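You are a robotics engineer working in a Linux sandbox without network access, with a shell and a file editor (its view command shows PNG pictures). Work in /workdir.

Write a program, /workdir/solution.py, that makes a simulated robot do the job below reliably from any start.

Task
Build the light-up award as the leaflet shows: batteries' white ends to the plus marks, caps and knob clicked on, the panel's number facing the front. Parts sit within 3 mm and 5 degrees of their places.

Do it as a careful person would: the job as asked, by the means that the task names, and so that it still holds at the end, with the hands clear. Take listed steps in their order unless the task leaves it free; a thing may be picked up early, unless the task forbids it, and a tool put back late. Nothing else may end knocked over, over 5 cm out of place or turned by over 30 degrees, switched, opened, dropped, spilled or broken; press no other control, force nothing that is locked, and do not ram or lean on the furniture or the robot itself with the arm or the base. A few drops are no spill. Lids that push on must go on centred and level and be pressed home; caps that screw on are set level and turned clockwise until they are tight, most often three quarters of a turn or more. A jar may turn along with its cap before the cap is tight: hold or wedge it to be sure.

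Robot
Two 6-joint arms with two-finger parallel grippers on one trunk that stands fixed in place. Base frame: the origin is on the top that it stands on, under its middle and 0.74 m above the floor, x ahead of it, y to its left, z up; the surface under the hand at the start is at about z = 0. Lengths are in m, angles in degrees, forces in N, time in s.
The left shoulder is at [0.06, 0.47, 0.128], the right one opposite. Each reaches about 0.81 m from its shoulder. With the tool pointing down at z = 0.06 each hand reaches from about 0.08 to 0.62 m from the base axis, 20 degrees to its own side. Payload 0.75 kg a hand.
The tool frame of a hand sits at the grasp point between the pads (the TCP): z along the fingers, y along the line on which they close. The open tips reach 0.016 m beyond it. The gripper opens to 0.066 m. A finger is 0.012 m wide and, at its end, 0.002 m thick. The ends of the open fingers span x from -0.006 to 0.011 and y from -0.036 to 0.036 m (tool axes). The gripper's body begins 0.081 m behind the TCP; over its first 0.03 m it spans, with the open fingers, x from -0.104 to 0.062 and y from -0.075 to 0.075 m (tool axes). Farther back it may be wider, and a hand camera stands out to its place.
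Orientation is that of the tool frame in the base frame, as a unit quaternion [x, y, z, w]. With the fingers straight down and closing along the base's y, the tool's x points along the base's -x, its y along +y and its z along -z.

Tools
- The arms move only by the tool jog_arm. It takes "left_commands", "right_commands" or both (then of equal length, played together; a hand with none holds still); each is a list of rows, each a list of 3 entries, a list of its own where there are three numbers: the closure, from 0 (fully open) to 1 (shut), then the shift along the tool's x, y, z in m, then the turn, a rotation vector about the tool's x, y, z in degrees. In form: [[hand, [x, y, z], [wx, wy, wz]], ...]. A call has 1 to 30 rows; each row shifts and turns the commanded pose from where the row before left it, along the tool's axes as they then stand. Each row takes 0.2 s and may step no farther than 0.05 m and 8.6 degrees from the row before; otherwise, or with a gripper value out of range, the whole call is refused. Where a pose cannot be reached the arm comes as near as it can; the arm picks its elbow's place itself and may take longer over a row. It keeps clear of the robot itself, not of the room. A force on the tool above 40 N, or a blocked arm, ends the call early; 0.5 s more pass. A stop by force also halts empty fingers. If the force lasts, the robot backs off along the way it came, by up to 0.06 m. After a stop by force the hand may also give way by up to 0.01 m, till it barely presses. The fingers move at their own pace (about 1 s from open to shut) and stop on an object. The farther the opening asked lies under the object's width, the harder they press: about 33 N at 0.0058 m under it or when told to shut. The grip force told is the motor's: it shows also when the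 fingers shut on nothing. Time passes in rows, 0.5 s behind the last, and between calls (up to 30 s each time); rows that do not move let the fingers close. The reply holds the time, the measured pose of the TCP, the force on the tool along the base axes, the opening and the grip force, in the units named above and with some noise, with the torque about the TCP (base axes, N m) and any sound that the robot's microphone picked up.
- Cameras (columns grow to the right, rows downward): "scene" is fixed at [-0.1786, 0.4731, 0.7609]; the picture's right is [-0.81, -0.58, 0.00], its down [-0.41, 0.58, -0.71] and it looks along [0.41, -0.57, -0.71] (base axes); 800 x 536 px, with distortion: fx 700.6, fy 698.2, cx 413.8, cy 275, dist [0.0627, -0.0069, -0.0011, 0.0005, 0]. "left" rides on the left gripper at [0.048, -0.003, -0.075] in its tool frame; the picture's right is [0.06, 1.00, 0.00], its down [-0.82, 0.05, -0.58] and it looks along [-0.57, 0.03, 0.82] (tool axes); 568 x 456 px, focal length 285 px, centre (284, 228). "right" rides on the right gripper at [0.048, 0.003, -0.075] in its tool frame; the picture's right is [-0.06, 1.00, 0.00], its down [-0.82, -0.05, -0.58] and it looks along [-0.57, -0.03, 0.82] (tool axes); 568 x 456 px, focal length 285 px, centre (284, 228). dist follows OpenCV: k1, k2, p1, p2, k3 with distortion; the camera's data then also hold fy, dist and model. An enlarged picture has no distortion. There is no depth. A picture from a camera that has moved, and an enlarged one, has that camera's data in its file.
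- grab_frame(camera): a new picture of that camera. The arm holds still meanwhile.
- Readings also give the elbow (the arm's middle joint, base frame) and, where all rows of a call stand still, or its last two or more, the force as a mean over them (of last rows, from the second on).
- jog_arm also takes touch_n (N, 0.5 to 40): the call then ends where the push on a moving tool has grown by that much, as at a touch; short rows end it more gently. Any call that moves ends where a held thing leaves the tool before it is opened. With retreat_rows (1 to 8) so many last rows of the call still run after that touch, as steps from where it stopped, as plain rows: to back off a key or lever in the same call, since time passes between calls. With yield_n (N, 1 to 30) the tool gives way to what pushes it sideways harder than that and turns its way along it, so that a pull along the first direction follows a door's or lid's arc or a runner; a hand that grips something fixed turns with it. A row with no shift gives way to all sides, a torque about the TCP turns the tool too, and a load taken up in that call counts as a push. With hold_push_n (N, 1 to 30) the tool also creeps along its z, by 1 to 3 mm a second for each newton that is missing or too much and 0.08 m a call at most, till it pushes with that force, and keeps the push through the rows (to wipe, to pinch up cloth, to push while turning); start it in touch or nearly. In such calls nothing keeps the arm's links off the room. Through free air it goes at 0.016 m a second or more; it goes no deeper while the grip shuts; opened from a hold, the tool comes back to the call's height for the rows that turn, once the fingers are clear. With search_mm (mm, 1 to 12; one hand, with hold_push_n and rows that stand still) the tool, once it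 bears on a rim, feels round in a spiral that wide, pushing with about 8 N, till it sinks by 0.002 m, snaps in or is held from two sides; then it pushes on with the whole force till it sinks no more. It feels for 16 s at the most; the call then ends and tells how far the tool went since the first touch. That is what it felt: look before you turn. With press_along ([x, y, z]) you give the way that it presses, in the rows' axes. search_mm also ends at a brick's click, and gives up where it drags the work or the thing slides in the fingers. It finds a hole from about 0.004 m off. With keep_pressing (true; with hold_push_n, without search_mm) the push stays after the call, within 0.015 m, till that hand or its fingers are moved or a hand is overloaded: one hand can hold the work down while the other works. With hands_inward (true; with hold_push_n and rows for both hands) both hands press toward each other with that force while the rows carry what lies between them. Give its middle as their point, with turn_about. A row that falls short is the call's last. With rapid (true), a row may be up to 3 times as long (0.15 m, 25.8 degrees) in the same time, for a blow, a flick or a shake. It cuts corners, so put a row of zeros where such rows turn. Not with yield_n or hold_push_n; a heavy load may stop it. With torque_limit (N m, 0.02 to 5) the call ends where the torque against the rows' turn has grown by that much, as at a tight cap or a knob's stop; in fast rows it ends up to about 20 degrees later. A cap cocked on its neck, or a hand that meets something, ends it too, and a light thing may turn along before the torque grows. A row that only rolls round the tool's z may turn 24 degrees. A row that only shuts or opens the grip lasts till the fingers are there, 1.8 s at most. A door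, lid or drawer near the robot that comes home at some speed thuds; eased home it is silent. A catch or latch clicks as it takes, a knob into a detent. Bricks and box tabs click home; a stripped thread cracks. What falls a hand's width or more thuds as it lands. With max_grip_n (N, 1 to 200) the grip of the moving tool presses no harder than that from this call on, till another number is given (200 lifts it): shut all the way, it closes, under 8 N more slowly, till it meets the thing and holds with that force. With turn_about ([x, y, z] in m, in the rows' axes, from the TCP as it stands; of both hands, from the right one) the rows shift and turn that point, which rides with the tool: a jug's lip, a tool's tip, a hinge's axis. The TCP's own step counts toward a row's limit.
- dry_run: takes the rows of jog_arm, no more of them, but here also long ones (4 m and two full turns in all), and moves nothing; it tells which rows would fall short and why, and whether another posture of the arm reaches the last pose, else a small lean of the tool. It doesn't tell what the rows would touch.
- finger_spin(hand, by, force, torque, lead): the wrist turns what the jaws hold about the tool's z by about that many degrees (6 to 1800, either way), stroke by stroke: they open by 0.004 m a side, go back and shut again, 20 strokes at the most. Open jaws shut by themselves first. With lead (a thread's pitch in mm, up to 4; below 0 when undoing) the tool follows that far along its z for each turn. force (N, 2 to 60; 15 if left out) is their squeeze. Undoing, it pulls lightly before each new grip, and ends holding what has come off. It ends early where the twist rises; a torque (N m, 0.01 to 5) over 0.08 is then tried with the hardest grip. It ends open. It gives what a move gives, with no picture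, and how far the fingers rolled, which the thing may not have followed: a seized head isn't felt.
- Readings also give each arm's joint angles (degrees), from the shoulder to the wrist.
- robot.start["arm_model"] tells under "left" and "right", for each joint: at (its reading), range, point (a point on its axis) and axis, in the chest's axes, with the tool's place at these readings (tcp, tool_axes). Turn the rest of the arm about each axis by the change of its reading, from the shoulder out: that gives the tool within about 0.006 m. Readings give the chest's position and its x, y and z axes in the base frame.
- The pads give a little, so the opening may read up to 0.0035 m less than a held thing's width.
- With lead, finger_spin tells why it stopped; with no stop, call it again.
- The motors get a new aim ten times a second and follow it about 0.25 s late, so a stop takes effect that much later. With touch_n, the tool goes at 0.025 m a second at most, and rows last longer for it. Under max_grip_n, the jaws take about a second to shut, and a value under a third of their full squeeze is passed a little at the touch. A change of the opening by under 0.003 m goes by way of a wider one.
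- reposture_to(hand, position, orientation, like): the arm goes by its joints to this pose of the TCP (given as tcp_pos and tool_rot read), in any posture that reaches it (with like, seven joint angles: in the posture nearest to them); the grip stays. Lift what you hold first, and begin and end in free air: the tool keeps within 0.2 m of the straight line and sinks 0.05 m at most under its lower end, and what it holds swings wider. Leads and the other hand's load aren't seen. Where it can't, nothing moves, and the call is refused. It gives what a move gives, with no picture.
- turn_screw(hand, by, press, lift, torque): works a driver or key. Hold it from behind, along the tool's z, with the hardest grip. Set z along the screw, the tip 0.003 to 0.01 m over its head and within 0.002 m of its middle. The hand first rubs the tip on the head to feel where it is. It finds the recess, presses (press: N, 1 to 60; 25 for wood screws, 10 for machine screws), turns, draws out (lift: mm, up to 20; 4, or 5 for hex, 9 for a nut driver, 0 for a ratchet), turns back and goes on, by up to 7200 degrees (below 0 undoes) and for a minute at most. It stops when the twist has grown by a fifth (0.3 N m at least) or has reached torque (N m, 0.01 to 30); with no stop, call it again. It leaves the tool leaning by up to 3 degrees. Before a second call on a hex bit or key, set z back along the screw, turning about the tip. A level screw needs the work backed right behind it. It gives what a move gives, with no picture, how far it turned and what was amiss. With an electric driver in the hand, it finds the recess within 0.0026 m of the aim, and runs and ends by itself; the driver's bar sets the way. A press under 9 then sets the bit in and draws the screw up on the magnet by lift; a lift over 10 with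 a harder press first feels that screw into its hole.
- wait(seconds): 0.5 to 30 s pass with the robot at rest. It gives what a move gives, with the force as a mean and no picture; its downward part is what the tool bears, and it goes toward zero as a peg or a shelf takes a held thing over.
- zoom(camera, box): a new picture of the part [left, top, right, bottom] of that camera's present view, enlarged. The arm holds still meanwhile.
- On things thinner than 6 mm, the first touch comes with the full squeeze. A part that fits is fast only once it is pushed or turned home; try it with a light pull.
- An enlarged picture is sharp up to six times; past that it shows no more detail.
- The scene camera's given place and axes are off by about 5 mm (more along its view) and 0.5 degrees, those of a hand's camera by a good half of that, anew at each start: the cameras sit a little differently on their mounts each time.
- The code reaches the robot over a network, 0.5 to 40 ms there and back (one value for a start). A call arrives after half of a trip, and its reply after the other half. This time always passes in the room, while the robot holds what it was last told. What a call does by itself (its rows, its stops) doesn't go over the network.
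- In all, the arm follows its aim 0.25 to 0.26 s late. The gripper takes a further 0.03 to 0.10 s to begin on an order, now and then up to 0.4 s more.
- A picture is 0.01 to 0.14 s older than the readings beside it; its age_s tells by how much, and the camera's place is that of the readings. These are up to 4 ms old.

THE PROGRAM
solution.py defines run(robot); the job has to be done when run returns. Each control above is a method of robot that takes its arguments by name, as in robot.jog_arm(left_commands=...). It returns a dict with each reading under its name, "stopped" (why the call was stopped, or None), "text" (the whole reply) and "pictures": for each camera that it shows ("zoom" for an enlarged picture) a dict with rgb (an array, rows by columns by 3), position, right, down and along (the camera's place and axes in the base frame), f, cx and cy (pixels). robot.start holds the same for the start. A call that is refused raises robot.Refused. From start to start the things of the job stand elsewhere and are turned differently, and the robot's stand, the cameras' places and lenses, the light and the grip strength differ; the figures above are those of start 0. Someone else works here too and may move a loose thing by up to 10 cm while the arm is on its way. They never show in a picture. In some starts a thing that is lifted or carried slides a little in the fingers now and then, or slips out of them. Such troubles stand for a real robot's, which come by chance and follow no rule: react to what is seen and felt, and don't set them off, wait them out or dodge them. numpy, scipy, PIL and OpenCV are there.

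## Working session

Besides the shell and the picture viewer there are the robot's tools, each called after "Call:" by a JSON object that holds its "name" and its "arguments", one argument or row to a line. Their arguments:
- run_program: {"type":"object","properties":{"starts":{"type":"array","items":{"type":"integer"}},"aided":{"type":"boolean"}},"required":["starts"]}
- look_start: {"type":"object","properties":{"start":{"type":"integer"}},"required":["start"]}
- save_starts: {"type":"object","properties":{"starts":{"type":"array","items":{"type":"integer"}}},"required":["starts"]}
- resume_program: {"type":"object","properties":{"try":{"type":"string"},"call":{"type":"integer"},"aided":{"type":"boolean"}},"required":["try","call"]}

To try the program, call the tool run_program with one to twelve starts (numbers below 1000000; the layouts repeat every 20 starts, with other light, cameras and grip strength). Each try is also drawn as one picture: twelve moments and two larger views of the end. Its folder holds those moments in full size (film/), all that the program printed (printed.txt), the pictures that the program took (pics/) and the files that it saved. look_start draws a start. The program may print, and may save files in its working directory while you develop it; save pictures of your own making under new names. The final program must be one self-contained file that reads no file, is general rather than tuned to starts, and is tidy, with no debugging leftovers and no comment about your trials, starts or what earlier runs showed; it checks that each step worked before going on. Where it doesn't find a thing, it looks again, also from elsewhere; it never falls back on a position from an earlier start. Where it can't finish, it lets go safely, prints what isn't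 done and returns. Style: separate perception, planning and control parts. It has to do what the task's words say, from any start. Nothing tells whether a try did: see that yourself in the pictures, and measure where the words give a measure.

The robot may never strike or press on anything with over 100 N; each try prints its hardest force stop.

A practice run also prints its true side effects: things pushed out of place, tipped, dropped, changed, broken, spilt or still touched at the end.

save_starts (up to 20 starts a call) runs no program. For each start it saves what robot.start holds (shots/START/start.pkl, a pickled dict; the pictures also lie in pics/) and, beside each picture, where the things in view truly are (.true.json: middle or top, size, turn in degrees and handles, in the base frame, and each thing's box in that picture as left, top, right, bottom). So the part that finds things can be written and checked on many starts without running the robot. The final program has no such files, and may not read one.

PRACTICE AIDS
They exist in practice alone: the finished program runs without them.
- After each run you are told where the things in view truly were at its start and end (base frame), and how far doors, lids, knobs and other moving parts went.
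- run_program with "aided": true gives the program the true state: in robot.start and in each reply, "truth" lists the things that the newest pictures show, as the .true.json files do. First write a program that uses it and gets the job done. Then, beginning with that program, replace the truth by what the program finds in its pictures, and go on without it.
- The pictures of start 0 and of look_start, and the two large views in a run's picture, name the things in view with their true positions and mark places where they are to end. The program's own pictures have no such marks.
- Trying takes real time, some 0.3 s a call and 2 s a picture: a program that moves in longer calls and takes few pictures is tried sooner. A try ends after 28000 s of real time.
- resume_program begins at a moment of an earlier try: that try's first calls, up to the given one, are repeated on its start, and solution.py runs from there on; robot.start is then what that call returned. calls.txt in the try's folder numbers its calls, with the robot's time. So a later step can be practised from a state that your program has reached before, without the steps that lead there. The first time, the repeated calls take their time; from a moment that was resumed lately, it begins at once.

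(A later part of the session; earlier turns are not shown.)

```bash
cd /workdir; cat runs/014_start103/log.txt | cut -c1-220
```

```text
[75] INSTALL LED bar [18.  0.  6.] cpu 1
[75] PICK LED bar left tilt 0 cost 0.4 [370.35  62.76  13.21]
[76]     l open_to [182.5  37.2 226.7] b -2.8 w 28.1
[77]     l follow [370.9  71.5  72.2] b -4.8 w 28.1
[78]   fit#1 bar sup 0.98 n 244 d [ 0.5  0.6  2.3 -0.6 -0.5 -0.3] sd [0.25 0.12 0.21]
[79]     l follow [373.2  71.8  59.1] b -1.1 w 28.1
[80]     l follow [371.5  71.5  38.6] b 0.2 w 28.1
[80]   aimed True [ 0.27  0.01  0.45 -0.04 -0.07 -0.01]
[81]     l sink_to [370.6  72.3  33.8] b -4.0 w 28.1
[82]     l shut [370.4  72.1  33.8] b -4.4 w 13.0
[83]     l follow [369.5  72.5  52.9] b -8.5 w 13.0 part [106.6  66.1  19.6]
[84]   fit#2 bar sup 0.92 n 234 d [ 0.   0.3  0.3 -0.3 -1.3 -0.1] sd [0.2  0.14 0.19]
[84]   hold [-8.41 -0.03 17.88] up [ 0.45 -1.35]
[85]     l follow [281.2   5.9  70.4] b -0.1 w 13.0 part [18.9 -0.5 37.5]
[86]   fit#3 bar sup 0.95 n 234 d [ 0.   0.1  0.1  0.1 -0.4 -0. ] sd [0.19 0.14 0.19]
[86]   hold [-8.32  0.02 17.8 ] up [ 0.32 -1.74]
[87] NEWKEY taken 
[87]   fit#4 base sup 0.85 n 380 d [ 0.8  0.1  1.1  0.3  0.6 -0.1] sd [0.06 0.06 0.09]
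[87]   REL [19.43 -0.75 36.47] [-0.1 -1.3  0.2]
[88]     l follow [282.1   6.   55.4] b 0.2 w 13.0 part [18.6 -0.1 21.6]
[89]     l aim [282.6   4.7  54.2] b -1.3 w 13.0 part [19.  -1.6 20.5]
[89]   aimed True [-0.5   0.38  1.   -0.17 -0.13  0.24]
[90]     l sink_to [282.6   5.3  51.7] b -1.6 w 13.0 part [19.1 -1.  18. ]
[91]     l sink_to [282.6   5.5  49.8] b -0.9 w 13.0 part [19.1 -0.8 16. ]
[92]   fit#5 bar sup 0.97 n 234 d [-0.   0.  -0.   0.   0.1  0. ] sd [0.19 0.14 0.18]
[92]   hold [-8.31 -0.01 17.8 ] up [ 0.31 -1.69]
[93]   fit#6 base sup 0.82 n 341 d [ 0.3 -0.3 -0.1 -0.1  0.1  0. ] sd [0.06 0.05 0.06]
[93]   REL [20.33 -1.29 15.79] [-0.2 -0.2 -0.2]
[94]     l aim [281.    6.5  48.9] b -1.9 w 13.0 part [17.1  0.6 15.1]
[95]     l aim [281.1   6.3  48.5] b -1.6 w 13.0 part [17.2  0.4 14.8]
[96]     l aim [282.6   5.5  48. ] b -0.7 w 13.0 part [18.8 -0.5 14.3]
[97]     l aim [281.3   6.3  46.3] b -1.2 w 13.0 part [17.5  0.4 12.6]
[98]     l aim [280.8   6.3  46.2] b -3.1 w 13.0 part [17.   0.4 12.4]
[99]     l aim [281.5   6.   46.1] b -1.0 w 13.0 part [17.8  0.  12.3]
[99]   aimed True [ 0.19 -0.02  0.16  0.    0.42 -0.13]
[100]     l relax [281.5   5.8  46.1] b -5.1 w 13.0 part [17.8 -0.1 12.3]
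[100]   aimed True [ 0.18  0.1   0.16  0.    0.42 -0.13]
[101]     l sink_to [281.4   5.7  46.2] b -3.8 w 13.0 part [17.7 -0.2 12.5]
[102]     l sink_to [281.4   5.6  46.1] b -1.8 w 13.0 part [17.7 -0.3 12.3]
[103]     l sink_to [281.6   5.5  45.7] b -3.4 w 13.0 part [17.8 -0.3 11.9]
[104]     l sink_to [281.5   5.5  45.7] b -0.8 w 13.0 part [17.7 -0.3 11.9]
[105]     l sink_to [281.7   5.5  45.6] b 0.7 w 13.0 part [17.9 -0.3 11.8]
[106]     l sink_to [281.9   5.3  44.4] b 1.6 w 13.0 part [18.1 -0.6 10.7]
[107]     l sink_to [281.7   5.5  42.5] b -1.7 w 13.0 part [17.9 -0.3  8.7]
[108]     l push_down [281.7   5.4  42.5] b 1.8 w 13.0 part [17.9 -0.4  8.7]
[109]     l push_down [281.7   5.4  42.4] b 6.0 w 13.0 part [17.9 -0.4  8.6]
[110]     l push_down [281.7   5.4  42.1] b 16.3 w 13.0 part [17.9 -0.5  8.4]
[111]     l ease_off [281.8   5.3  42.1] b 5.2 w 13.0 part [18.  -0.6  8.3]
[112]     l ease_off [281.9   5.1  42.2] b 2.9 w 13.0 part [18.1 -0.8  8.4]
[113]     l open_to [282.2   3.5  42.3] b -2.1 w 21.9
[114]     l follow [282.3   4.4  77.1] b -8.2 w 21.9
[115]   fit#7 base sup 0.88 n 471 d [ 0.4 -0.4  0.1  0.  -0.  -0.1] sd [0.06 0.06 0.09]
[115]   fit#8 bar sup 1.00 n 240 d [ 0.9  0.2  0.3  0.5 -0.7 -0.1] sd [0.39 0.23 0.4 ]
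[115] CHECK [-0.91 -0.23  0.29 -0.5   0.73 -0.06]
[115] INSTALL battery [-18.    27.5   17.25] cpu 2
[115] PICK battery left tilt 0 cost 0.2 [138.92 -49.57  23.91]
[116]     l open_to [283.3   4.6  77.7] b -7.6 w 28.9
[117]     l follow [144.  -50.2  74.6] b -4.5 w 28.9
[118]   fit#9 battery sup 0.94 n 145 d [ 0.1 -1.2 -0.2 -0.1  0.9 -0.5] sd [0.03 0.07 0.21]
[119]     l follow [143.1 -52.2  56.2] b 0.3 w 28.9
[120]     l follow [143.2 -51.9  40.3] b 0.3 w 28.9
[120]   aimed True [-0.68 -0.2  -1.55 -0.64  0.23 -0.14]
[121]     l sink_to [143.  -52.1  38.2] b 0.4 w 28.9
[122]     l sink_to [143.3 -52.3  36.7] b 0.1 w 28.9
[123]     l shut [143.4 -52.3  35.7] b 1.0 w 13.2
[124]     l follow [143.3 -50.7  55.3] b -7.9 w 13.2 part [-123.   -48.2   28.4]
[125]   fit#10 battery sup 0.95 n 113 d [-0.1 -0.5  0.2 -0.1  0.   0.7] sd [0.03 0.05 0.12]
[125]   hold [ 4.5  -0.51 11.75] up [-0.27  0.12]
[126]     l follow [245.3  20.3  81.8] b -0.2 w 13.2 part [-17.   26.6  55. ]
[127]   fit#11 battery sup 0.96 n 112 d [ 0.1  0.   0.1 -0.  -0.2 -0.3] sd [0.03 0.05 0.12]
[127]   hold [ 4.54 -0.4  11.61] up [-0.25 -0.1 ]
[128]   fit#12 base sup 0.87 n 421 d [ 1.3 -1.1  1.   0.1  0.3 -0.1] sd [0.07 0.06 0.09]
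[128]   REL [-17.18  27.43  53.74] [-0.3 -0.6 -0.1]
[129]     l follow [245.3  20.1  65.9] b -0.2 w 13.2 part [-18.6  27.6  38. ]
[130]     l aim [246.8  18.9  63.5] b -1.4 w 13.2 part [-17.1  26.5  35.7]
[130]   aimed True [-0.48 -0.14  1.04 -0.36 -0.22 -0.01]
[131]     l sink_to [247.1  19.2  62.3] b -0.0 w 13.2 part [-16.7  26.7  34.5]
[132]     l sink_to [247.2  19.6  61.4] b -0.0 w 13.2 part [-16.6  27.1  33.6]
[133]     l sink_to [247.3  19.3  59.6] b -0.4 w 13.2 part [-16.6  26.8  31.8]
[134]   fit#13 battery sup 0.97 n 113 d [-0.   0.   0.   0.1 -0.1 -0. ] sd [0.03 0.05 0.12]
[134]   hold [ 4.57 -0.42 11.57] up [-0.37 -0.21]
[135]   fit#14 base sup 0.89 n 400 d [ 0.1 -0.3 -0.1  0.   0.2 -0. ] sd [0.06 0.05 0.07]
[135]   REL [-15.24  26.38  31.87] [-0.4 -0.7  0.1]
[136]     l aim [244.7  21.4  57.5] b -3.6 w 13.2 part [-19.4  29.4  29.7]
[137]     l aim [245.1  21.   55.6] b -3.8 w 13.2 part [-18.9  29.   27.8]
[138]     l aim [246.1  18.9  55.6] b -2.5 w 13.2 part [-17.9  26.8  27.8]
[139]     l aim [246.2  18.8  55.5] b -1.5 w 13.2 part [-17.8  26.7  27.7]
[140]     l aim [246.1  19.6  55.3] b -4.4 w 13.2 part [-17.9  27.6  27.5]
[140]   aimed True [-0.16 -0.06  0.24 -0.1   0.52  0.05]
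[141]     l relax [246.   19.7  55.2] b -3.0 w 13.2 part [-18.1  27.7  27.4]
[141]   aimed True [-0.02 -0.17  0.31 -0.14  0.45  0.04]
[142]     l sink_to [246.   19.7  55.1] b -2.5 w 13.2 part [-18.   27.7  27.3]
[143]     l sink_to [246.1  19.6  54.8] b -0.2 w 13.2 part [-17.9  27.5  27. ]
[144]     l sink_to [245.5  20.2  52. ] b -5.0 w 13.2 part [-18.6  28.2  24.2]
[145]     l push_down [245.6  20.2  51.6] b -1.2 w 13.2 part [-18.4  28.2  23.8]
[146]     l push_down [245.8  19.9  50.4] b 2.5 w 13.2 part [-18.2  27.9  22.6]
[147]     l push_down [245.6  20.   49.7] b 3.9 w 13.2 part [-18.4  28.   21.9]
[148]     l push_down [245.3  19.9  47.2] b 4.7 w 13.2 part [-18.7  27.9  19.4]
[149] NEWKEY heard snap
[149] SOUND snap
[149]     l push_down [245.   19.9  44.7] b 6.8 w 13.2 part [-19.   27.9  16.9]
[150]     l ease_off [245.1  19.8  44.7] b 5.8 w 13.2 part [-18.9  27.8  16.9]
[151]     l ease_off [245.1  19.8  44.6] b -0.5 w 13.2 part [-18.9  27.8  16.9]
[152]     l open_to [246.4  18.   44.6] b -1.8 w 22.1
[153]     l follow [246.9  19.2  81.3] b -8.5 w 22.1
[154]   fit#15 base sup 0.87 n 623 d [ 0.1 -0.2 -0.   0.  -0.   0.2] sd [0.05 0.05 0.08]
[154]   fit#16 battery sup 0.95 n 130 d [ 0.6  0.2  0.4  1.6  0.3 -0.5] sd [0.06 0.19 0.49]
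[154] CHECK [ 0.59  0.17  0.36  1.59  0.33 -0.53]
[154] INSTALL battery [-18.   -27.5   17.25] cpu 3
[154] PICK battery left tilt 0 cost 0.3 [180.38 256.26  23.2 ]
[155]     l open_to [246.7  19.1  82.2] b -7.9 w 28.1
[157]     l follow [183.3 258.4  79.5] b -4.8 w 28.1
[158]   fit#17 battery sup 0.89 n 145 d [-1.8 -1.   0.9  0.6 -0.3 -0.5] sd [0.03 0.05 0.19]
[159]     l follow [181.3 257.7  56.7] b -2.8 w 28.1
[160]     l follow [181.1 258.3  41.3] b -3.1 w 28.1
[161]     l aim [180.9 257.3  38.2] b -3.6 w 28.1
[161]   aimed True [-0.57  0.46  0.95 -0.09 -0.3   0.  ]
[162]     l sink_to [180.1 257.6  36.4] b -5.2 w 28.1
[163]     l shut [179.9 257.9  36.2] b -5.2 w 13.2
[164]     l follow [179.7 258.6  63.4] b -12.6 w 13.2 part [-83.5 257.6  36.4]
[165]   fit#18 battery sup 0.89 n 115 d [ 0.6  0.3 -0.   0.3 -0.1  0.2] sd [0.03 0.06 0.13]
[165]   hold [ 2.39 -0.47 12.08] up [ 0.27 -0.02]
[167]     l follow [245.3 -30.   74. ] b -4.6 w 13.2 part [-17.1 -25.5  47. ]
[168]   fit#19 battery sup 0.97 n 114 d [ 0.1  0.2  0.3  0.4 -0.  -0. ] sd [0.03 0.05 0.12]
[168]   hold [ 2.59 -0.42 11.79] up [-0.09 -0.07]
[169]   fit#20 base sup 0.84 n 274 d [ 1.7 -1.4  1.2  0.2  0.3  0. ] sd [0.05 0.08 0.11]
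[169]   REL [-17.52 -24.64  45.91] [ 1.  -0.5 -0.2]
[170]     l follow [246.9 -33.7  60.8] b -1.5 w 13.2 part [-17.4 -27.5  32.8]
[171]     l aim [247.  -34.   58.2] b -1.8 w 13.2 part [-17.3 -27.9  30.2]
[172]     l aim [246.  -34.9  64.4] b -1.8 w 13.2 part [-18.2 -29.   36.4]
[172]   aimed True [ 0.6   0.45  0.32  0.32  0.02 -0.38]
[173]     l sink_to [245.6 -34.8  63.9] b -0.5 w 13.2 part [-18.7 -28.9  35.9]
[174]     l sink_to [245.  -34.2  61.9] b -0.8 w 13.2 part [-19.2 -28.3  33.9]
[175]     l sink_to [244.9 -34.   61.4] b -0.3 w 13.2 part [-19.3 -28.1  33.4]
[176]     l sink_to [244.8 -33.7  60. ] b 0.0 w 13.2 part [-19.4 -27.8  32. ]
[177]   fit#21 battery sup 0.96 n 114 d [-0.   0.   0.  -0.1 -0.1 -0. ] sd [0.03 0.06 0.12]
[177]   hold [ 2.6  -0.44 11.76] up [-0.03 -0.12]
[178]   fit#22 base sup 0.88 n 262 d [ 0.1 -0.1 -0.4 -0.   0.  -0.1] sd [0.04 0.07 0.09]
[178]   REL [-17.97 -28.71  32.14] [-1.  -0.5  0.5]
[179]     l aim [244.5 -32.7  60. ] b -4.1 w 13.2 part [-19.8 -26.7  32.4]
[180]     l aim [245.7 -32.9  59.9] b -6.1 w 13.2 part [-18.6 -26.9  32.3]
[181]     l aim [247.  -32.8  60.1] b -5.0 w 13.2 part [-17.3 -26.8  32.5]
[182]     l aim [246.3 -34.4  60.6] b -5.4 w 13.2 part [-17.9 -28.5  33. ]
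[183]     l aim [246.4 -34.8  60.8] b -5.1 w 13.2 part [-17.8 -28.8  33.2]
[184]     l aim [246.4 -35.3  60.5] b -4.4 w 13.2 part [-17.9 -29.4  32.9]
[184]   aimed False [ 0.1   1.33 -5.14  0.79  0.33 -0.12]
[185]     l relax [246.5 -35.7  61.1] b -6.4 w 13.2 part [-17.7 -29.8  33.5]
[185]   aimed False [-0.05  1.6  -5.76  0.74  0.32 -0.12]
[186]     l aim [246.5 -34.9  61.4] b -3.4 w 13.2 part [-17.7 -29.   33.8]
[187]     l aim [246.5 -34.8  61.3] b -3.8 w 13.2 part [-17.7 -28.9  33.7]
[188]     l aim [246.9 -33.   61.1] b -5.1 w 13.2 part [-17.4 -27.   33.5]
[189]     l aim [246.9 -33.5  61.2] b -3.5 w 13.2 part [-17.4 -27.5  33.6]
[190]     l aim [246.9 -33.6  61.2] b -4.3 w 13.2 part [-17.4 -27.6  33.6]
[191]     l aim [246.3 -35.6  61.1] b -1.9 w 13.2 part [-17.9 -29.7  33.5]
[191]   aimed False [ 0.12  1.48 -5.71  0.6   0.42 -0.03]
[192]     l relax [246.2 -35.6  60.9] b -1.7 w 13.2 part [-18.  -29.7  33.3]
[192]   aimed False [ 0.21  1.5  -5.52  0.6   0.41 -0.02]
[193]     l aim [246.8 -33.6  60.8] b -4.8 w 13.2 part [-17.5 -27.6  33.2]
[194]     l aim [247.  -34.4  60.7] b -1.0 w 13.2 part [-17.3 -28.4  33.1]
[195]     l aim [246.  -34.6  60.5] b -1.8 w 13.2 part [-18.3 -28.6  32.9]
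[196]     l aim [246.  -34.5  60.2] b -0.5 w 13.2 part [-18.3 -28.5  32.6]
[197]     l aim [247.  -34.1  59.9] b -0.7 w 13.2 part [-17.2 -28.1  32.3]
[198]     l aim [247.  -34.   59.7] b -1.9 w 13.2 part [-17.3 -28.   32.1]
[198]   aimed False [-0.58 -0.01 -4.32  0.45  0.26 -0.02]
[199]     l relax [246.9 -34.   59.5] b -2.9 w 13.2 part [-17.4 -28.   31.9]
[199]   aimed False [-0.49  0.02 -4.12  0.46  0.26 -0.01]
[200]     l sink_to [247.1 -33.6  58.1] b -3.5 w 13.2 part [-17.1 -27.5  30.5]
[201]     l sink_to [246.3 -33.3  53.6] b -5.1 w 13.2 part [-18.  -27.2  26.1]
[202]     l sink_to [246.3 -33.5  53.7] b -4.4 w 13.2 part [-18.  -27.4  26.1]
[203]     l sink_to [246.3 -33.6  53.3] b -0.6 w 13.2 part [-18.  -27.5  25.8]
[204]     l sink_to [246.2 -32.7  51.9] b -2.7 w 13.2 part [-18.1 -26.6  24.3]
[205]     l push_down [245.8 -32.8  51.3] b 1.1 w 13.2 part [-18.5 -26.7  23.7]
[206]     l push_down [245.8 -32.9  50.5] b 3.2 w 13.2 part [-18.5 -26.8  22.9]
[207]     l push_down [245.6 -32.9  49.3] b 5.5 w 13.2 part [-18.7 -26.7  21.7]
[208] SOUND snap
[208]     l push_down [245.3 -32.8  45.8] b 6.7 w 13.2 part [-19.  -26.7  18.2]
[209]     l ease_off [245.3 -32.9  45.7] b 6.4 w 13.2 part [-18.9 -26.8  18.1]
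[210]     l ease_off [245.3 -33.   45.7] b -4.8 w 13.2 part [-18.9 -26.9  18.1]
[211]     l open_to [245.4 -33.1  45.3] b -5.3 w 22.1
[212]     l follow [245.7 -32.2  77.8] b -7.7 w 22.1
[213]   fit#23 base sup 0.80 n 344 d [-0.3 -0.1  0.5  0.   0.1  0.1] sd [0.05 0.07 0.11]
[213]   fit#24 battery sup 0.94 n 132 d [ 0.6  0.2  0.7 -1.3  0.  -0.2] sd [0.05 0.2  0.51]
[213] CHECK [ 0.6   0.24  0.75 -1.33  0.03 -0.24]
[213] INSTALL cover [ 0.  0. 28.] cpu 4
[215]     l follow [269.7 471.8 281.5] b -8.2 w 22.1
[216]     r open_to [ 263.1 -475.3  283.2] b -8.4 w 65.9
[218]     r follow [278.4  -4.5 107.8] b -4.7 w 65.9
[219]   fit#25 base sup 0.81 n 660 d [ 0.6 -0.3  1.3 -0.   0.2 -0.1] sd [0.06 0.07 0.13]
[219] PICK cover right tilt 0 cost 0.2 [ 341.1  -319.46   21.8 ]
[220]     r open_to [278.5  -3.7 108.5] b -5.3 w 38.1
[222]     r follow [ 334.6 -302.4   92.1] b -4.6 w 38.1
[223]   fit#26 cover sup 0.92 n 360 d [ 0.3 -0.1  0.6  0.1 -0.  -0. ] sd [0.04 0.25 0.13]
[224]     r follow [ 335.9 -305.7   70.3] b -1.7 w 38.1
[225]     r follow [ 335.7 -304.5   54.4] b -1.5 w 38.1
[225]   aimed True [ 0.66  0.69 -0.74  0.28 -0.54 -0.01]
[226]     r sink_to [ 335.  -304.6   52.1] b -2.8 w 38.1
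[227]     r sink_to [ 334.5 -304.6   50.7] b -2.8 w 38.1
[228]     r shut [ 334.3 -304.4   50.6] b -3.1 w 23.5
[229]     r follow [ 332.6 -304.9   75.2] b -11.6 w 23.5 part [  77.4 -317.2   30.8]
[230]   fit#27 cover sup 0.92 n 297 d [ 0.2 -0.   0.1  0.1 -0.2  0. ] sd [0.03 0.37 0.1 ]
[230]   hold [  1.91 -18.09  26.93] up [0.82 0.04]
[232]     r follow [280.5  -4.7 109. ] b -1.2 w 23.5 part [-0.3 -0.3 65.8]
[233]   fit#28 cover sup 0.92 n 299 d [-0.1 -0.1 -0.  -0.   0.  -0. ] sd [0.03 0.35 0.1 ]
[233]   hold [  1.82 -18.16  26.94] up [0.83 0.08]
[234]     r follow [280.2  -5.   93.2] b -1.3 w 23.5 part [-0.7 -0.8 50. ]
[235]     r aim [281.9  -4.4  88.4] b -3.3 w 23.5 part [ 1.   0.3 45.3]
[236]     r aim [281.6  -4.2  95.4] b -4.2 w 23.5 part [ 0.8  0.8 52.2]
[236]   aimed True [-0.44  0.06  0.8  -0.21 -0.2  -0.11]
[237]     r sink_to [281.3  -4.   95.1] b -2.2 w 23.5 part [ 0.5  0.9 51.9]
[238]     r sink_to [281.3  -3.7  94.7] b -3.6 w 23.5 part [ 0.5  1.2 51.5]
[239]     r sink_to [280.5  -3.6  94.5] b -2.6 w 23.5 part [-0.3  1.3 51.3]
[240]     r sink_to [280.2  -4.2  92.2] b -1.6 w 23.5 part [-0.6  0.6 49. ]
[241]   fit#29 cover sup 0.93 n 298 d [ 0. -0.  0.  0. -0.  0.] sd [0.03 0.35 0.1 ]
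[241]   hold [  1.78 -18.15  26.93] up [0.82 0.08]
[242]     r aim [280.3  -5.2  92.1] b -5.1 w 23.5 part [-0.5 -0.4 48.9]
[243]     r aim [280.6  -4.9  92.2] b -4.9 w 23.5 part [-0.2  0.1 49. ]
[244]     r aim [281.   -4.6  92. ] b -5.1 w 23.5 part [ 0.2  0.4 48.8]
[244]   aimed True [ 0.    0.12 -4.81 -0.46 -0.12  0.19]
[245]     r relax [281.2  -4.3  92.1] b -6.6 w 23.5 part [ 0.4  0.7 48.9]
[245]   aimed True [-0.17 -0.17 -4.92 -0.53 -0.12  0.21]
< truncated lines 221-445 >
...st 0.1 [397.98 248.29  15.49]
[420]     l open_to [265.6 472.2 282.5] b -9.0 w 20.5
[421]     l follow [399.1 257.8 170.8] b -1.3 w 20.5
[422]   fit#61 stand sup 0.94 n 207 d [-2.3  0.2 -0.6  0.1  0.3 -0.2] sd [0.46 0.19 0.47]
[423]     l follow [396.7 258.1 151.8] b -0.7 w 20.5
[424]     l follow [396.8 256.8 135.4] b -0.6 w 20.5
[424]   aimed True [-0.43  0.16 -0.99 -0.07 -0.58  0.07]
[425]     l sink_to [396.5 256.8 132.7] b -2.0 w 20.5
[426]     l sink_to [396.6 256.8 131.9] b -0.9 w 20.5
[427]     l shut [396.3 256.8 130.6] b -1.5 w 5.4
[428]     l follow [395.4 257.2 168. ] b -10.1 w 5.4 part [130.9 251.1  37.3]
[429]   fit#62 panel sup 0.85 n 126 d [ 0.9  2.  -0.2 -0.4 -0.7  0.1] sd [0.36 0.22 0.86]
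[429]   hold [ -6.64   0.94 115.89] up [ 0.42 -0.75]
[430]     l follow [280.6   4.  201.8] b -7.7 w 5.4 part [18.2  1.1 70.8]
[431]   fit#63 panel sup 0.91 n 127 d [ 1.1  0.3  0.7  1.2 -0.4  0.2] sd [0.29 0.38 0.69]
[431]   hold [ -6.37   2.   115.2 ] up [-0.76 -1.12]
[432]   fit#64 cover sup 0.87 n 161 d [ 2.5  1.1  0.3 -0.2  0.2 -0.1] sd [0.08 0.22 0.4 ]
[432]   REL [18.23 -0.35 71.05] [ 2.  -0.8  0.6]
[433]     l follow [283.5   6.8 182.8] b -1.4 w 5.4 part [18.4  1.2 52.4]
[434]     l aim [282.9   8.7 190. ] b -2.0 w 5.4 part [17.9 -1.3 59.9]
[434]   aimed True [ 0.51  0.38 -0.92  0.28 -0.33  0.14]
[435]     l sink_to [282.9   8.7 190.2] b -4.0 w 5.4 part [17.9 -1.5 60.1]
[436]     l sink_to [283.4   8.6 188.2] b -4.1 w 5.4 part [18.3 -1.1 58.1]
[437]     l sink_to [283.4   8.1 183.5] b -4.7 w 5.4 part [17.8 -0.5 53.3]
[438]   fit#65 panel sup 0.93 n 127 d [-1.2  1.7  0.1  1.7  0.6  0. ] sd [0.28 0.42 0.54]
[438]   hold [ -4.71   0.82 115.09] up [-2.44 -0.55]
[439]   fit#66 cover sup 0.83 n 162 d [ 0.  -0.1 -0.1  0.   0.2 -0. ] sd [0.08 0.23 0.37]
[439]   REL [18.1   0.66 53.58] [ 1.2  0.4 -0.1]
[440]     l aim [282.4   7.6 183.5] b -4.1 w 5.4 part [15.5  0.7 53.5]
[441]     l aim [283.8   5.8 183. ] b -1.6 w 5.4 part [17.3 -2.1 53.1]
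[442]     l aim [285.4   9.  182.8] b -4.2 w 5.4 part [18.3  2.2 52.9]
[443]     l aim [284.3   7.1 183. ] b -4.8 w 5.4 part [17.4 -0.3 53. ]
[444]     l aim [284.3   7.  182.9] b -4.3 w 5.4 part [17.5 -0.5 53. ]
[445]     l aim [284.5   7.  182.9] b -3.9 w 5.4 part [17.8 -0.5 53. ]
[445]   aimed False [ 0.32  0.19 -3.03 -1.09 -0.54 -0.03]
[446]     l relax [284.7   6.7 183. ] b -6.5 w 5.4 part [17.9 -0.8 53.1]
[446]   aimed False [ 0.2   0.53 -3.06 -1.05 -0.55 -0.04]
[447]     l aim [285.7   7.2 183.2] b -6.1 w 5.4 part [19.1 -0.5 53.4]
[448]     l aim [285.6   7.2 183.2] b -2.6 w 5.4 part [19.  -0.5 53.4]
[449]     l aim [285.3   7.8 183. ] b -7.2 w 5.4 part [18.4  0.6 53. ]
[450]     l aim [284.3   6.8 183. ] b -3.7 w 5.4 part [17.5 -0.7 53. ]
[451]     l aim [285.1   6.3 183.1] b -4.1 w 5.4 part [18.6 -1.5 53.2]
[452]     l aim [285.6   6.7 183. ] b -4.3 w 5.4 part [18.9 -1.  53.1]
[452]   aimed False [-0.8   0.66 -3.06 -0.98 -0.52 -0.22]
[453]     l relax [285.6   6.7 183. ] b -4.9 w 5.4 part [18.9 -1.  53.1]
[453]   aimed False [-0.8   0.66 -3.06 -0.98 -0.52 -0.22]
[454]     l aim [285.5   6.8 182.7] b -1.8 w 5.4 part [18.8 -0.8 52.8]
[455]     l aim [283.8   7.4 182.5] b -4.9 w 5.4 part [16.9  0.4 52.6]
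[456]     l aim [284.1   6.6 183.2] b -3.3 w 5.4 part [17.5 -0.8 53.3]
[457]     l aim [284.5   6.6 183.1] b -2.3 w 5.4 part [17.9 -0.9 53.2]
[458]     l aim [285.4   7.5 183.5] b -7.9 w 5.4 part [18.6  0.3 53.6]
[459]     l aim [285.5   7.5 183.7] b -7.1 w 5.4 part [18.7  0.4 53.8]
[459]   aimed False [-0.54 -0.77 -3.8  -1.34 -0.61 -0.2 ]
[460]     l relax [285.5   7.5 183.7] b -4.1 w 5.4 part [18.7  0.4 53.8]
[460]   aimed False [-0.54 -0.77 -3.8  -1.34 -0.61 -0.2 ]
[461]     l sink_to [285.4   7.4 181.4] b -0.8 w 5.4 part [18.6  0.3 51.5]
[462]     l sink_to [285.4   7.7 179.3] b -5.4 w 5.4 part [18.5  1.3 49.4]
[463]     l sink_to [285.5   7.6 179.2] b 0.9 w 5.4 part [18.5  1.1 49.2]
[464]     l sink_to [285.5   7.6 179.2] b -3.0 w 5.4 part [18.6  1.  49.2]
[465]     l sink_to [285.6   7.5 179.2] b -1.4 w 5.4 part [18.6  1.  49.3]
[466]     l sink_to [285.5   7.5 179.1] b 1.2 w 5.4 part [18.5  0.9 49.2]
[467]     l sink_to [285.8   7.4 179. ] b 3.0 w 5.4 part [18.7  0.8 49.1]
[468]     l sink_to [285.8   7.4 178.9] b 2.0 w 5.4 part [18.7  0.8 49. ]
[469]     l sink_to [285.9   7.4 178.9] b 3.2 w 5.4 part [18.8  0.8 49. ]
[470]     l sink_to [286.1   7.2 178.8] b 4.7 w 5.4 part [19.   0.6 48.9]
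[471]   fit#67 panel sup 0.91 n 127 d [-3.1  0.8  0.   1.3  1.5 -0.4] sd [0.29 0.47 0.58]
[471]   hold [ -3.89  -2.24 115.13] up [-3.72  0.92]
[472]     l follow [284.9  10.  200.2] b -2.0 w 5.4 part [18.3 -0.2 70.5]
[473]   fit#68 panel sup 0.86 n 112 d [ 1.3 -1.  -0.1 -0.5 -0.6 -0. ] sd [0.43 1.61 0.68]
[473]   hold [ -4.86  -0.94 115.3 ] up [-3.26  0.33]
[474]   fit#69 cover sup 0.86 n 166 d [-0.2 -0.2 -0.1 -0.1 -0.3 -0.1] sd [0.08 0.28 0.38]
[474]   REL [21.31 -1.51 70.04] [ 0.1 -0.1 -0.1]
[475]     l follow [282.   10.2 184.9] b -1.8 w 5.4 part [16.9 -0.5 55. ]
[476]     l aim [282.1  10.9 188.5] b -1.5 w 5.4 part [17.6 -1.1 58.8]
[476]   aimed True [ 0.75  0.28  0.24 -0.27 -0.17 -0.06]
[477]     l sink_to [281.8  11.3 186. ] b -5.6 w 5.4 part [17.2 -0.4 56.2]
[478]     l sink_to [281.8  11.3 186.1] b -6.6 w 5.4 part [17.3 -0.4 56.3]
[479]     l sink_to [281.9  11.2 186.1] b -3.4 w 5.4 part [17.4 -0.5 56.3]
[480]     l sink_to [282.1  11.2 185.8] b -1.4 w 5.4 part [17.6 -0.5 56. ]
[481]     l sink_to [281.9  11.4 183.4] b -0.7 w 5.4 part [17.3 -0.1 53.6]
[482]   fit#70 panel sup 0.95 n 127 d [-0.8  1.7 -0.1  1.3  0.3 -0.1] sd [0.28 0.49 0.56]
[482]   hold [ -3.13  -1.78 115.32] up [-4.51  0.68]
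[483]   fit#71 cover sup 0.83 n 176 d [ 0.3 -0.1  0.1 -0.   0.3  0. ] sd [0.07 0.18 0.34]
[483]   REL [17.92  1.07 53.28] [ 1.  -0.2 -0. ]
[484]     l aim [281.9  11.4 183.3] b -4.9 w 5.4 part [15.9  1.8 53.3]
[485]     l aim [282.9  10.5 183.8] b -6.7 w 5.4 part [16.8  0.4 53.9]
[486]     l aim [283.9   9.1 184.1] b -3.9 w 5.4 part [18.1 -1.8 54.2]
[487]     l aim [284.9  10.1 183.8] b -4.3 w 5.4 part [19.  -0.5 53.9]
[488]     l aim [284.4  10.7 183.6] b -7.4 w 5.4 part [18.2  0.6 53.7]
[489]     l aim [284.8   9.3 183.7] b 0.3 w 5.4 part [19.  -1.5 53.9]
[489]   aimed False [-0.85  1.06 -3.92 -0.77 -0.06 -0.01]
[490]     l relax [284.8   9.2 183.7] b -1.1 w 5.4 part [19.  -1.6 53.9]
[490]   aimed False [-0.86  1.16 -3.91 -0.76 -0.03  0.  ]
[491]     l aim [284.4  10.4 183.5] b -5.9 w 5.4 part [18.4  0.4 53.6]
[492]     l aim [284.8   8.6 183.5] b 1.8 w 5.4 part [19.3 -2.4 53.7]
[493]     l aim [283.5   8.9 183.4] b -3.3 w 5.4 part [18.  -1.5 53.5]
[494]     l aim [283.   10.9 183.4] b -5.5 w 5.4 part [16.8  1.5 53.4]
[495]     l aim [283.8   9.9 183.4] b -3.5 w 5.4 part [17.9 -0.1 53.5]
[496]     l aim [284.8   8.7 183.2] b 1.5 w 5.4 part [19.2 -2.1 53.4]
[496]   aimed False [-1.09  1.72 -3.4  -0.75  0.1   0.19]
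[497]     l relax [285.    8.8 183.3] b -4.4 w 5.4 part [19.3 -2.  53.5]
[497]   aimed False [-1.18  1.64 -3.49 -0.74  0.06  0.17]
[498]     l aim [284.5   9.6 183. ] b -4.3 w 5.4 part [18.6 -0.6 53.1]
[499]     l aim [284.4   9.6 182.9] b -2.5 w 5.4 part [18.4 -0.5 53.1]
[500]     l aim [284.2  10.6 183.1] b -6.2 w 5.4 part [18.2  1.1 53.1]
[501]     l aim [284.6   9.4 183.2] b -1.7 w 5.4 part [19.  -0.9 53.3]
[502]     l aim [283.6   9.9 183.1] b -4.0 w 5.4 part [17.8  0.1 53.2]
[503]     l aim [283.    8.9 182.9] b -2.9 w 5.4 part [16.9 -1.4 53.1]
[503]   aimed False [ 1.2   1.09 -3.07 -0.95 -0.15 -0.05]
[504]     l relax [283.    8.9 182.7] b -3.2 w 5.4 part [16.9 -1.3 52.8]
[504]   aimed False [ 1.22  1.   -2.85 -0.94 -0.16 -0.09]
[505]     l sink_to [283.1   9.1 182.5] b -3.1 w 5.4 part [17.1 -1.1 52.6]
[506]     l sink_to [282.9   9.5 180.2] b -2.3 w 5.4 part [16.8 -0.2 50.3]
[507]     l sink_to [282.8   9.2 179.6] b -0.6 w 5.4 part [16.7 -0.5 49.7]
[508]     l sink_to [282.9   9.1 177.5] b -4.1 w 5.4 part [16.4  0.2 47.5]
[509]     l sink_to [283.1   9.1 177.5] b -1.5 w 5.4 part [16.5  0.2 47.5]
[510]     l sink_to [283.4   9.2 177.3] b 5.2 w 5.4 part [16.8  0.2 47.3]
[511]   fit#72 panel sup 0.94 n 127 d [-1.1  1.5  0.3  0.4  0.5 -0.2] sd [0.29 0.49 0.57]
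[511]   hold [ -1.66  -2.83 114.94] up [-4.94  1.19]
[512]     l follow [284.   11.1 200.3] b -8.4 w 5.4 part [16.8  0.9 70.8]
[513]   fit#73 panel sup 0.85 n 126 d [-0.9 -1.2 -1.1  0.7  0.4 -0.1] sd [0.3  0.62 0.68]
[513]   hold [ -2.71  -3.79 116.12] up [-5.6  1.6]
[514]   fit#74 cover sup 0.87 n 166 d [-0.2  0.  -0.4 -0.1  0.2  0. ] sd [0.08 0.3  0.37]
[514]   REL [17.62 -0.95 69.7 ] [ 1.2  0.6 -0.1]
[515]     l follow [284.1  12.8 187.4] b -2.0 w 5.4 part [17.4 -0.5 57.5]
[516]     l aim [283.6  14.2 189.3] b -2.1 w 5.4 part [18.1 -1.6 59.7]
[516]   aimed True [ 0.25  0.7  -0.67  0.17 -0.05 -0.09]
[517]     l sink_to [284.3  15.1 186.6] b -1.5 w 5.4 part [18.8 -0.5 56.9]
[518]     l sink_to [284.6  15.4 185.8] b -3.6 w 5.4 part [19.1  0.  56.2]
[519]     l sink_to [284.7  15.5 185.8] b -4.7 w 5.4 part [19.2  0.2 56.1]
[520]     l sink_to [284.7  15.5 185.5] b -3.0 w 5.4 part [19.2  0.2 55.8]
[521]     l sink_to [284.5  15.4 184.5] b -4.4 w 5.4 part [18.8  0.3 54.8]
[522]   fit#75 panel sup 0.86 n 124 d [ 0.   1.5  0.4  0.4 -0.1 -0.2] sd [0.34 0.56 0.64]
[522]   hold [ -1.26  -3.74 115.54] up [-5.99  1.52]
[523]   fit#76 cover sup 0.88 n 194 d [ 0.2 -0.2  0.6  0.1 -0.3 -0.1] sd [0.08 0.38 0.35]
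[523]   REL [20.84  1.29 54.8 ] [-0.4 -0.2  0.1]
[524]     l aim [283.2  14.8 184.7] b -4.3 w 5.4 part [17.5  1.6 54.7]
[525]     l aim [282.2  13.6 184.6] b -0.6 w 5.4 part [16.5  0.3 54.5]
[526]     l aim [282.2  13.3 184.5] b -0.2 w 5.4 part [16.5 -0.2 54.5]
[527]     l aim [282.5  13.2 184.6] b -4.1 w 5.4 part [16.9 -0.4 54.6]
[528]     l aim [283.6  12.6 184.7] b -3.9 w 5.4 part [18.  -1.3 54.7]
[529]     l aim [284.8  12.5 184.7] b 0.4 w 5.4 part [19.3 -1.6 54.8]
[529]   aimed False [-1.03  1.15 -4.81  0.45 -0.16 -0.17]
[530]     l relax [285.3  11.6 184.7] b -3.7 w 5.4 part [20.1 -2.8 54.8]
[530]   aimed False [-1.91  2.36 -4.81  0.57  0.01 -0.19]
[531]     l aim [284.6  12.8 184.6] b -2.3 w 5.4 part [19.1 -0.8 54.6]
[532]     l aim [284.5  12.9 184.4] b 0.1 w 5.4 part [19.1 -0.6 54.5]
[533]     l aim [284.2  12.8 184.5] b -1.2 w 5.4 part [18.7 -0.6 54.5]
[534]     l aim [284.1  12.9 184.4] b -0.2 w 5.4 part [18.5 -0.5 54.4]
[534]   aimed True [-0.28  0.06 -4.37  0.12 -0.12  0.15]
[535]     l relax [283.7  12.9 184.3] b 1.3 w 5.4 part [18.2 -0.3 54.3]
[535]   aimed True [-0.02 -0.1  -4.31  0.02 -0.04  0.26]
[536]     l sink_to [283.6  12.8 184.2] b 4.7 w 5.4 part [18.2 -0.6 54.2]
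[537]   fit#77 panel sup 0.82 n 124 d [-2.   2.6  0.3  1.2  0.8  0.4] sd [0.3  0.53 0.6 ]
[537]   hold [  1.32  -5.69 114.92] up [-7.17  2.35]
[538]     l follow [284.4  13.2 201. ] b -8.9 w 5.4 part [17.5  1.8 71.3]
[539]   fit#78 panel sup 0.87 n 135 d [ 1.   1.7 -0.3 -0.8 -0.4 -0.5] sd [0.29 0.6  0.97]
[539]   hold [  3.02  -4.73 115.06] up [-6.4   1.92]
[540]   fit#79 cover sup 0.90 n 205 d [-0.1  0.4 -0.4 -0.  -0.1  0. ] sd [0.08 0.43 0.38]
[540]   REL [20.39  2.51 71.49] [-0.3 -0.2 -0.5]
[541]     l follow [282.9   9.5 191.4] b -0.7 w 5.4 part [17.4 -0.6 61.7]
[542]     l aim [283.6   9.8 184.6] b -1.1 w 5.4 part [18.2 -0.6 54.9]
[543]     l aim [284.7  10.6 186.4] b -3.2 w 5.4 part [19.8 -0.  56.8]
[544]     l aim [283.2  10.6 187.1] b -6.4 w 5.4 part [18.2  0.1 57.4]
[544]   aimed True [ 0.12 -0.79  1.55 -0.15  0.01  0.08]
[545]     l sink_to [282.7   9.2 186.3] b -1.4 w 5.4 part [18.  -1.9 56.7]
[546]     l sink_to [282.6   9.2 186.3] b -5.2 w 5.4 part [17.9 -1.9 56.7]
[547]     l sink_to [282.5   9.2 186.1] b -2.2 w 5.4 part [17.7 -1.8 56.5]
[548]     l sink_to [282.2   9.6 186.1] b -5.1 w 5.4 part [17.4 -1.1 56.5]
[549]     l sink_to [281.9   9.  185. ] b -4.1 w 5.4 part [17.  -1.5 55.4]
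[550]     l sink_to [281.9   8.9 184.7] b -1.2 w 5.4 part [17.  -1.6 55.1]
[551]     l sink_to [281.9   8.9 184.5] b -3.5 w 5.4 part [17.  -1.6 54.9]
[552]   fit#80 panel sup 0.87 n 114 d [-0.9 -0.   0.3  1.9  0.4  0.5] sd [0.24 0.63 0.57]
[552]   hold [  2.96  -5.57 114.69] up [-8.31  2.31]
[553]   fit#81 cover sup 0.74 n 147 d [ 0.2 -0.   0.1 -0.   0.2  0.1] sd [0.09 2.   0.46]
[553]   REL [17.63 -2.13 55.14] [ 1.5 -0.4  0.1]
[554]     l aim [281.7   9.5 184.5] b -1.4 w 5.4 part [15.4 -0.9 55.1]
[555]     l aim [283.2  10.3 184.5] b 0.0 w 5.4 part [16.7  0.1 55.1]
[556]     l aim [283.6  10.4 184.5] b 1.5 w 5.4 part [17.1  0.1 55.1]
[557]     l aim [285.4  10.5 184.4] b 0.8 w 5.4 part [18.7 -0.3 55.1]
[558]     l aim [285.1  10.1 184.5] b 0.5 w 5.4 part [19.  -0.4 55.2]
[559]     l aim [285.1  10.  184.4] b -2.6 w 5.4 part [19.  -0.5 55.1]
[559]   aimed False [-0.79  0.02 -5.13 -1.9  -0.    0.05]
[560]     l relax [285.2   9.9 184.5] b 1.7 w 5.4 part [19.2 -0.8 55.2]
[560]   aimed False [-0.95  0.22 -5.22 -1.85  0.02  0.1 ]
[561]     l aim [285.3   9.7 184.6] b -2.5 w 5.4 part [19.3 -1.  55.3]
[562]     l aim [284.9   9.9 184.6] b -3.4 w 5.4 part [18.7 -0.7 55.3]
[563]     l aim [284.7   9.8 184.5] b -0.1 w 5.4 part [18.4 -0.8 55.1]
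[564]     l aim [284.3   9.8 184.2] b 2.8 w 5.4 part [18.  -0.6 54.8]
[565]     l aim [284.2   9.8 184.2] b 3.0 w 5.4 part [18.  -0.5 54.8]
[566]     l aim [284.3   9.9 184.1] b 2.3 w 5.4 part [18.1 -0.6 54.8]
[566]   aimed False [ 0.11  0.06 -4.81 -1.93 -0.08 -0.27]
[567]     l relax [284.3   9.8 184.2] b 0.6 w 5.4 part [18.1 -0.6 54.8]
[567]   aimed False [ 0.11  0.06 -4.83 -1.94 -0.09 -0.26]
[568]     l aim [284.4   9.8 184.2] b 0.5 w 5.4 part [18.1 -0.6 54.8]
[569]     l aim [284.5   9.8 184.2] b 0.7 w 5.4 part [18.4 -0.5 54.8]
[570]     l aim [284.5   9.7 184.2] b -2.4 w 5.4 part [18.4 -0.6 54.8]
[571]     l aim [284.5   9.7 184.2] b -1.0 w 5.4 part [18.4 -0.6 54.8]
[572]     l aim [284.5   9.7 184.1] b 1.7 w 5.4 part [18.4 -0.6 54.7]
[573]     l aim [284.5   9.8 184.1] b 2.6 w 5.4 part [18.5 -0.6 54.7]
[573]   aimed False [-0.31  0.1  -4.71 -1.96  0.03 -0.26]
[574]     l relax [284.6   9.9 184. ] b 4.5 w 5.4 part [18.6 -0.4 54.7]
[574]   aimed False [-0.41 -0.07 -4.7  -1.99  0.07 -0.25]
[575]   fit#82 panel sup 0.86 n 145 d [ 0.2  0.2  0.3 -3.5 -0.1  0. ] sd [0.3  0.88 0.93]
[575]   hold [  3.14  -5.35 114.37] up [-4.81  2.28]
[576]     l follow [284.6   7.  205.1] b -7.7 w 5.4 part [18.4  0.9 75.8]
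[576] SETBACK the panel does not go in
[576] Traceback (most recent call last):
  File "solution.py", line 1955, in run
    try: _run(_R(robot))
         ~~~~^^^^^^^^^^^
  File "solution.py", line 1879, in run
    Builder(robot).build()
    ~~~~~~~~~~~~~~~~~~~~^^
  File "solution.py", line 1756, in build
    self.install(kind, seat)
    ~~~~~~~~~~~~^^^^^^^^^^^^
  File "solution.py", line 1905, in w
    r=f(*a,**k)
  File "solution.py", line 1782, in install
    self.insert(hand, thing, handling, gauge)
    ~~~~~~~~~~~^^^^^^^^^^^^^^^^^^^^^^^^^^^^^^
  File "solution.py", line 1862, in insert
    raise Setback(f'the {kind.name} does not go in')
<run_path>.Setback: the panel does not go in

[576] END cpu 12
```

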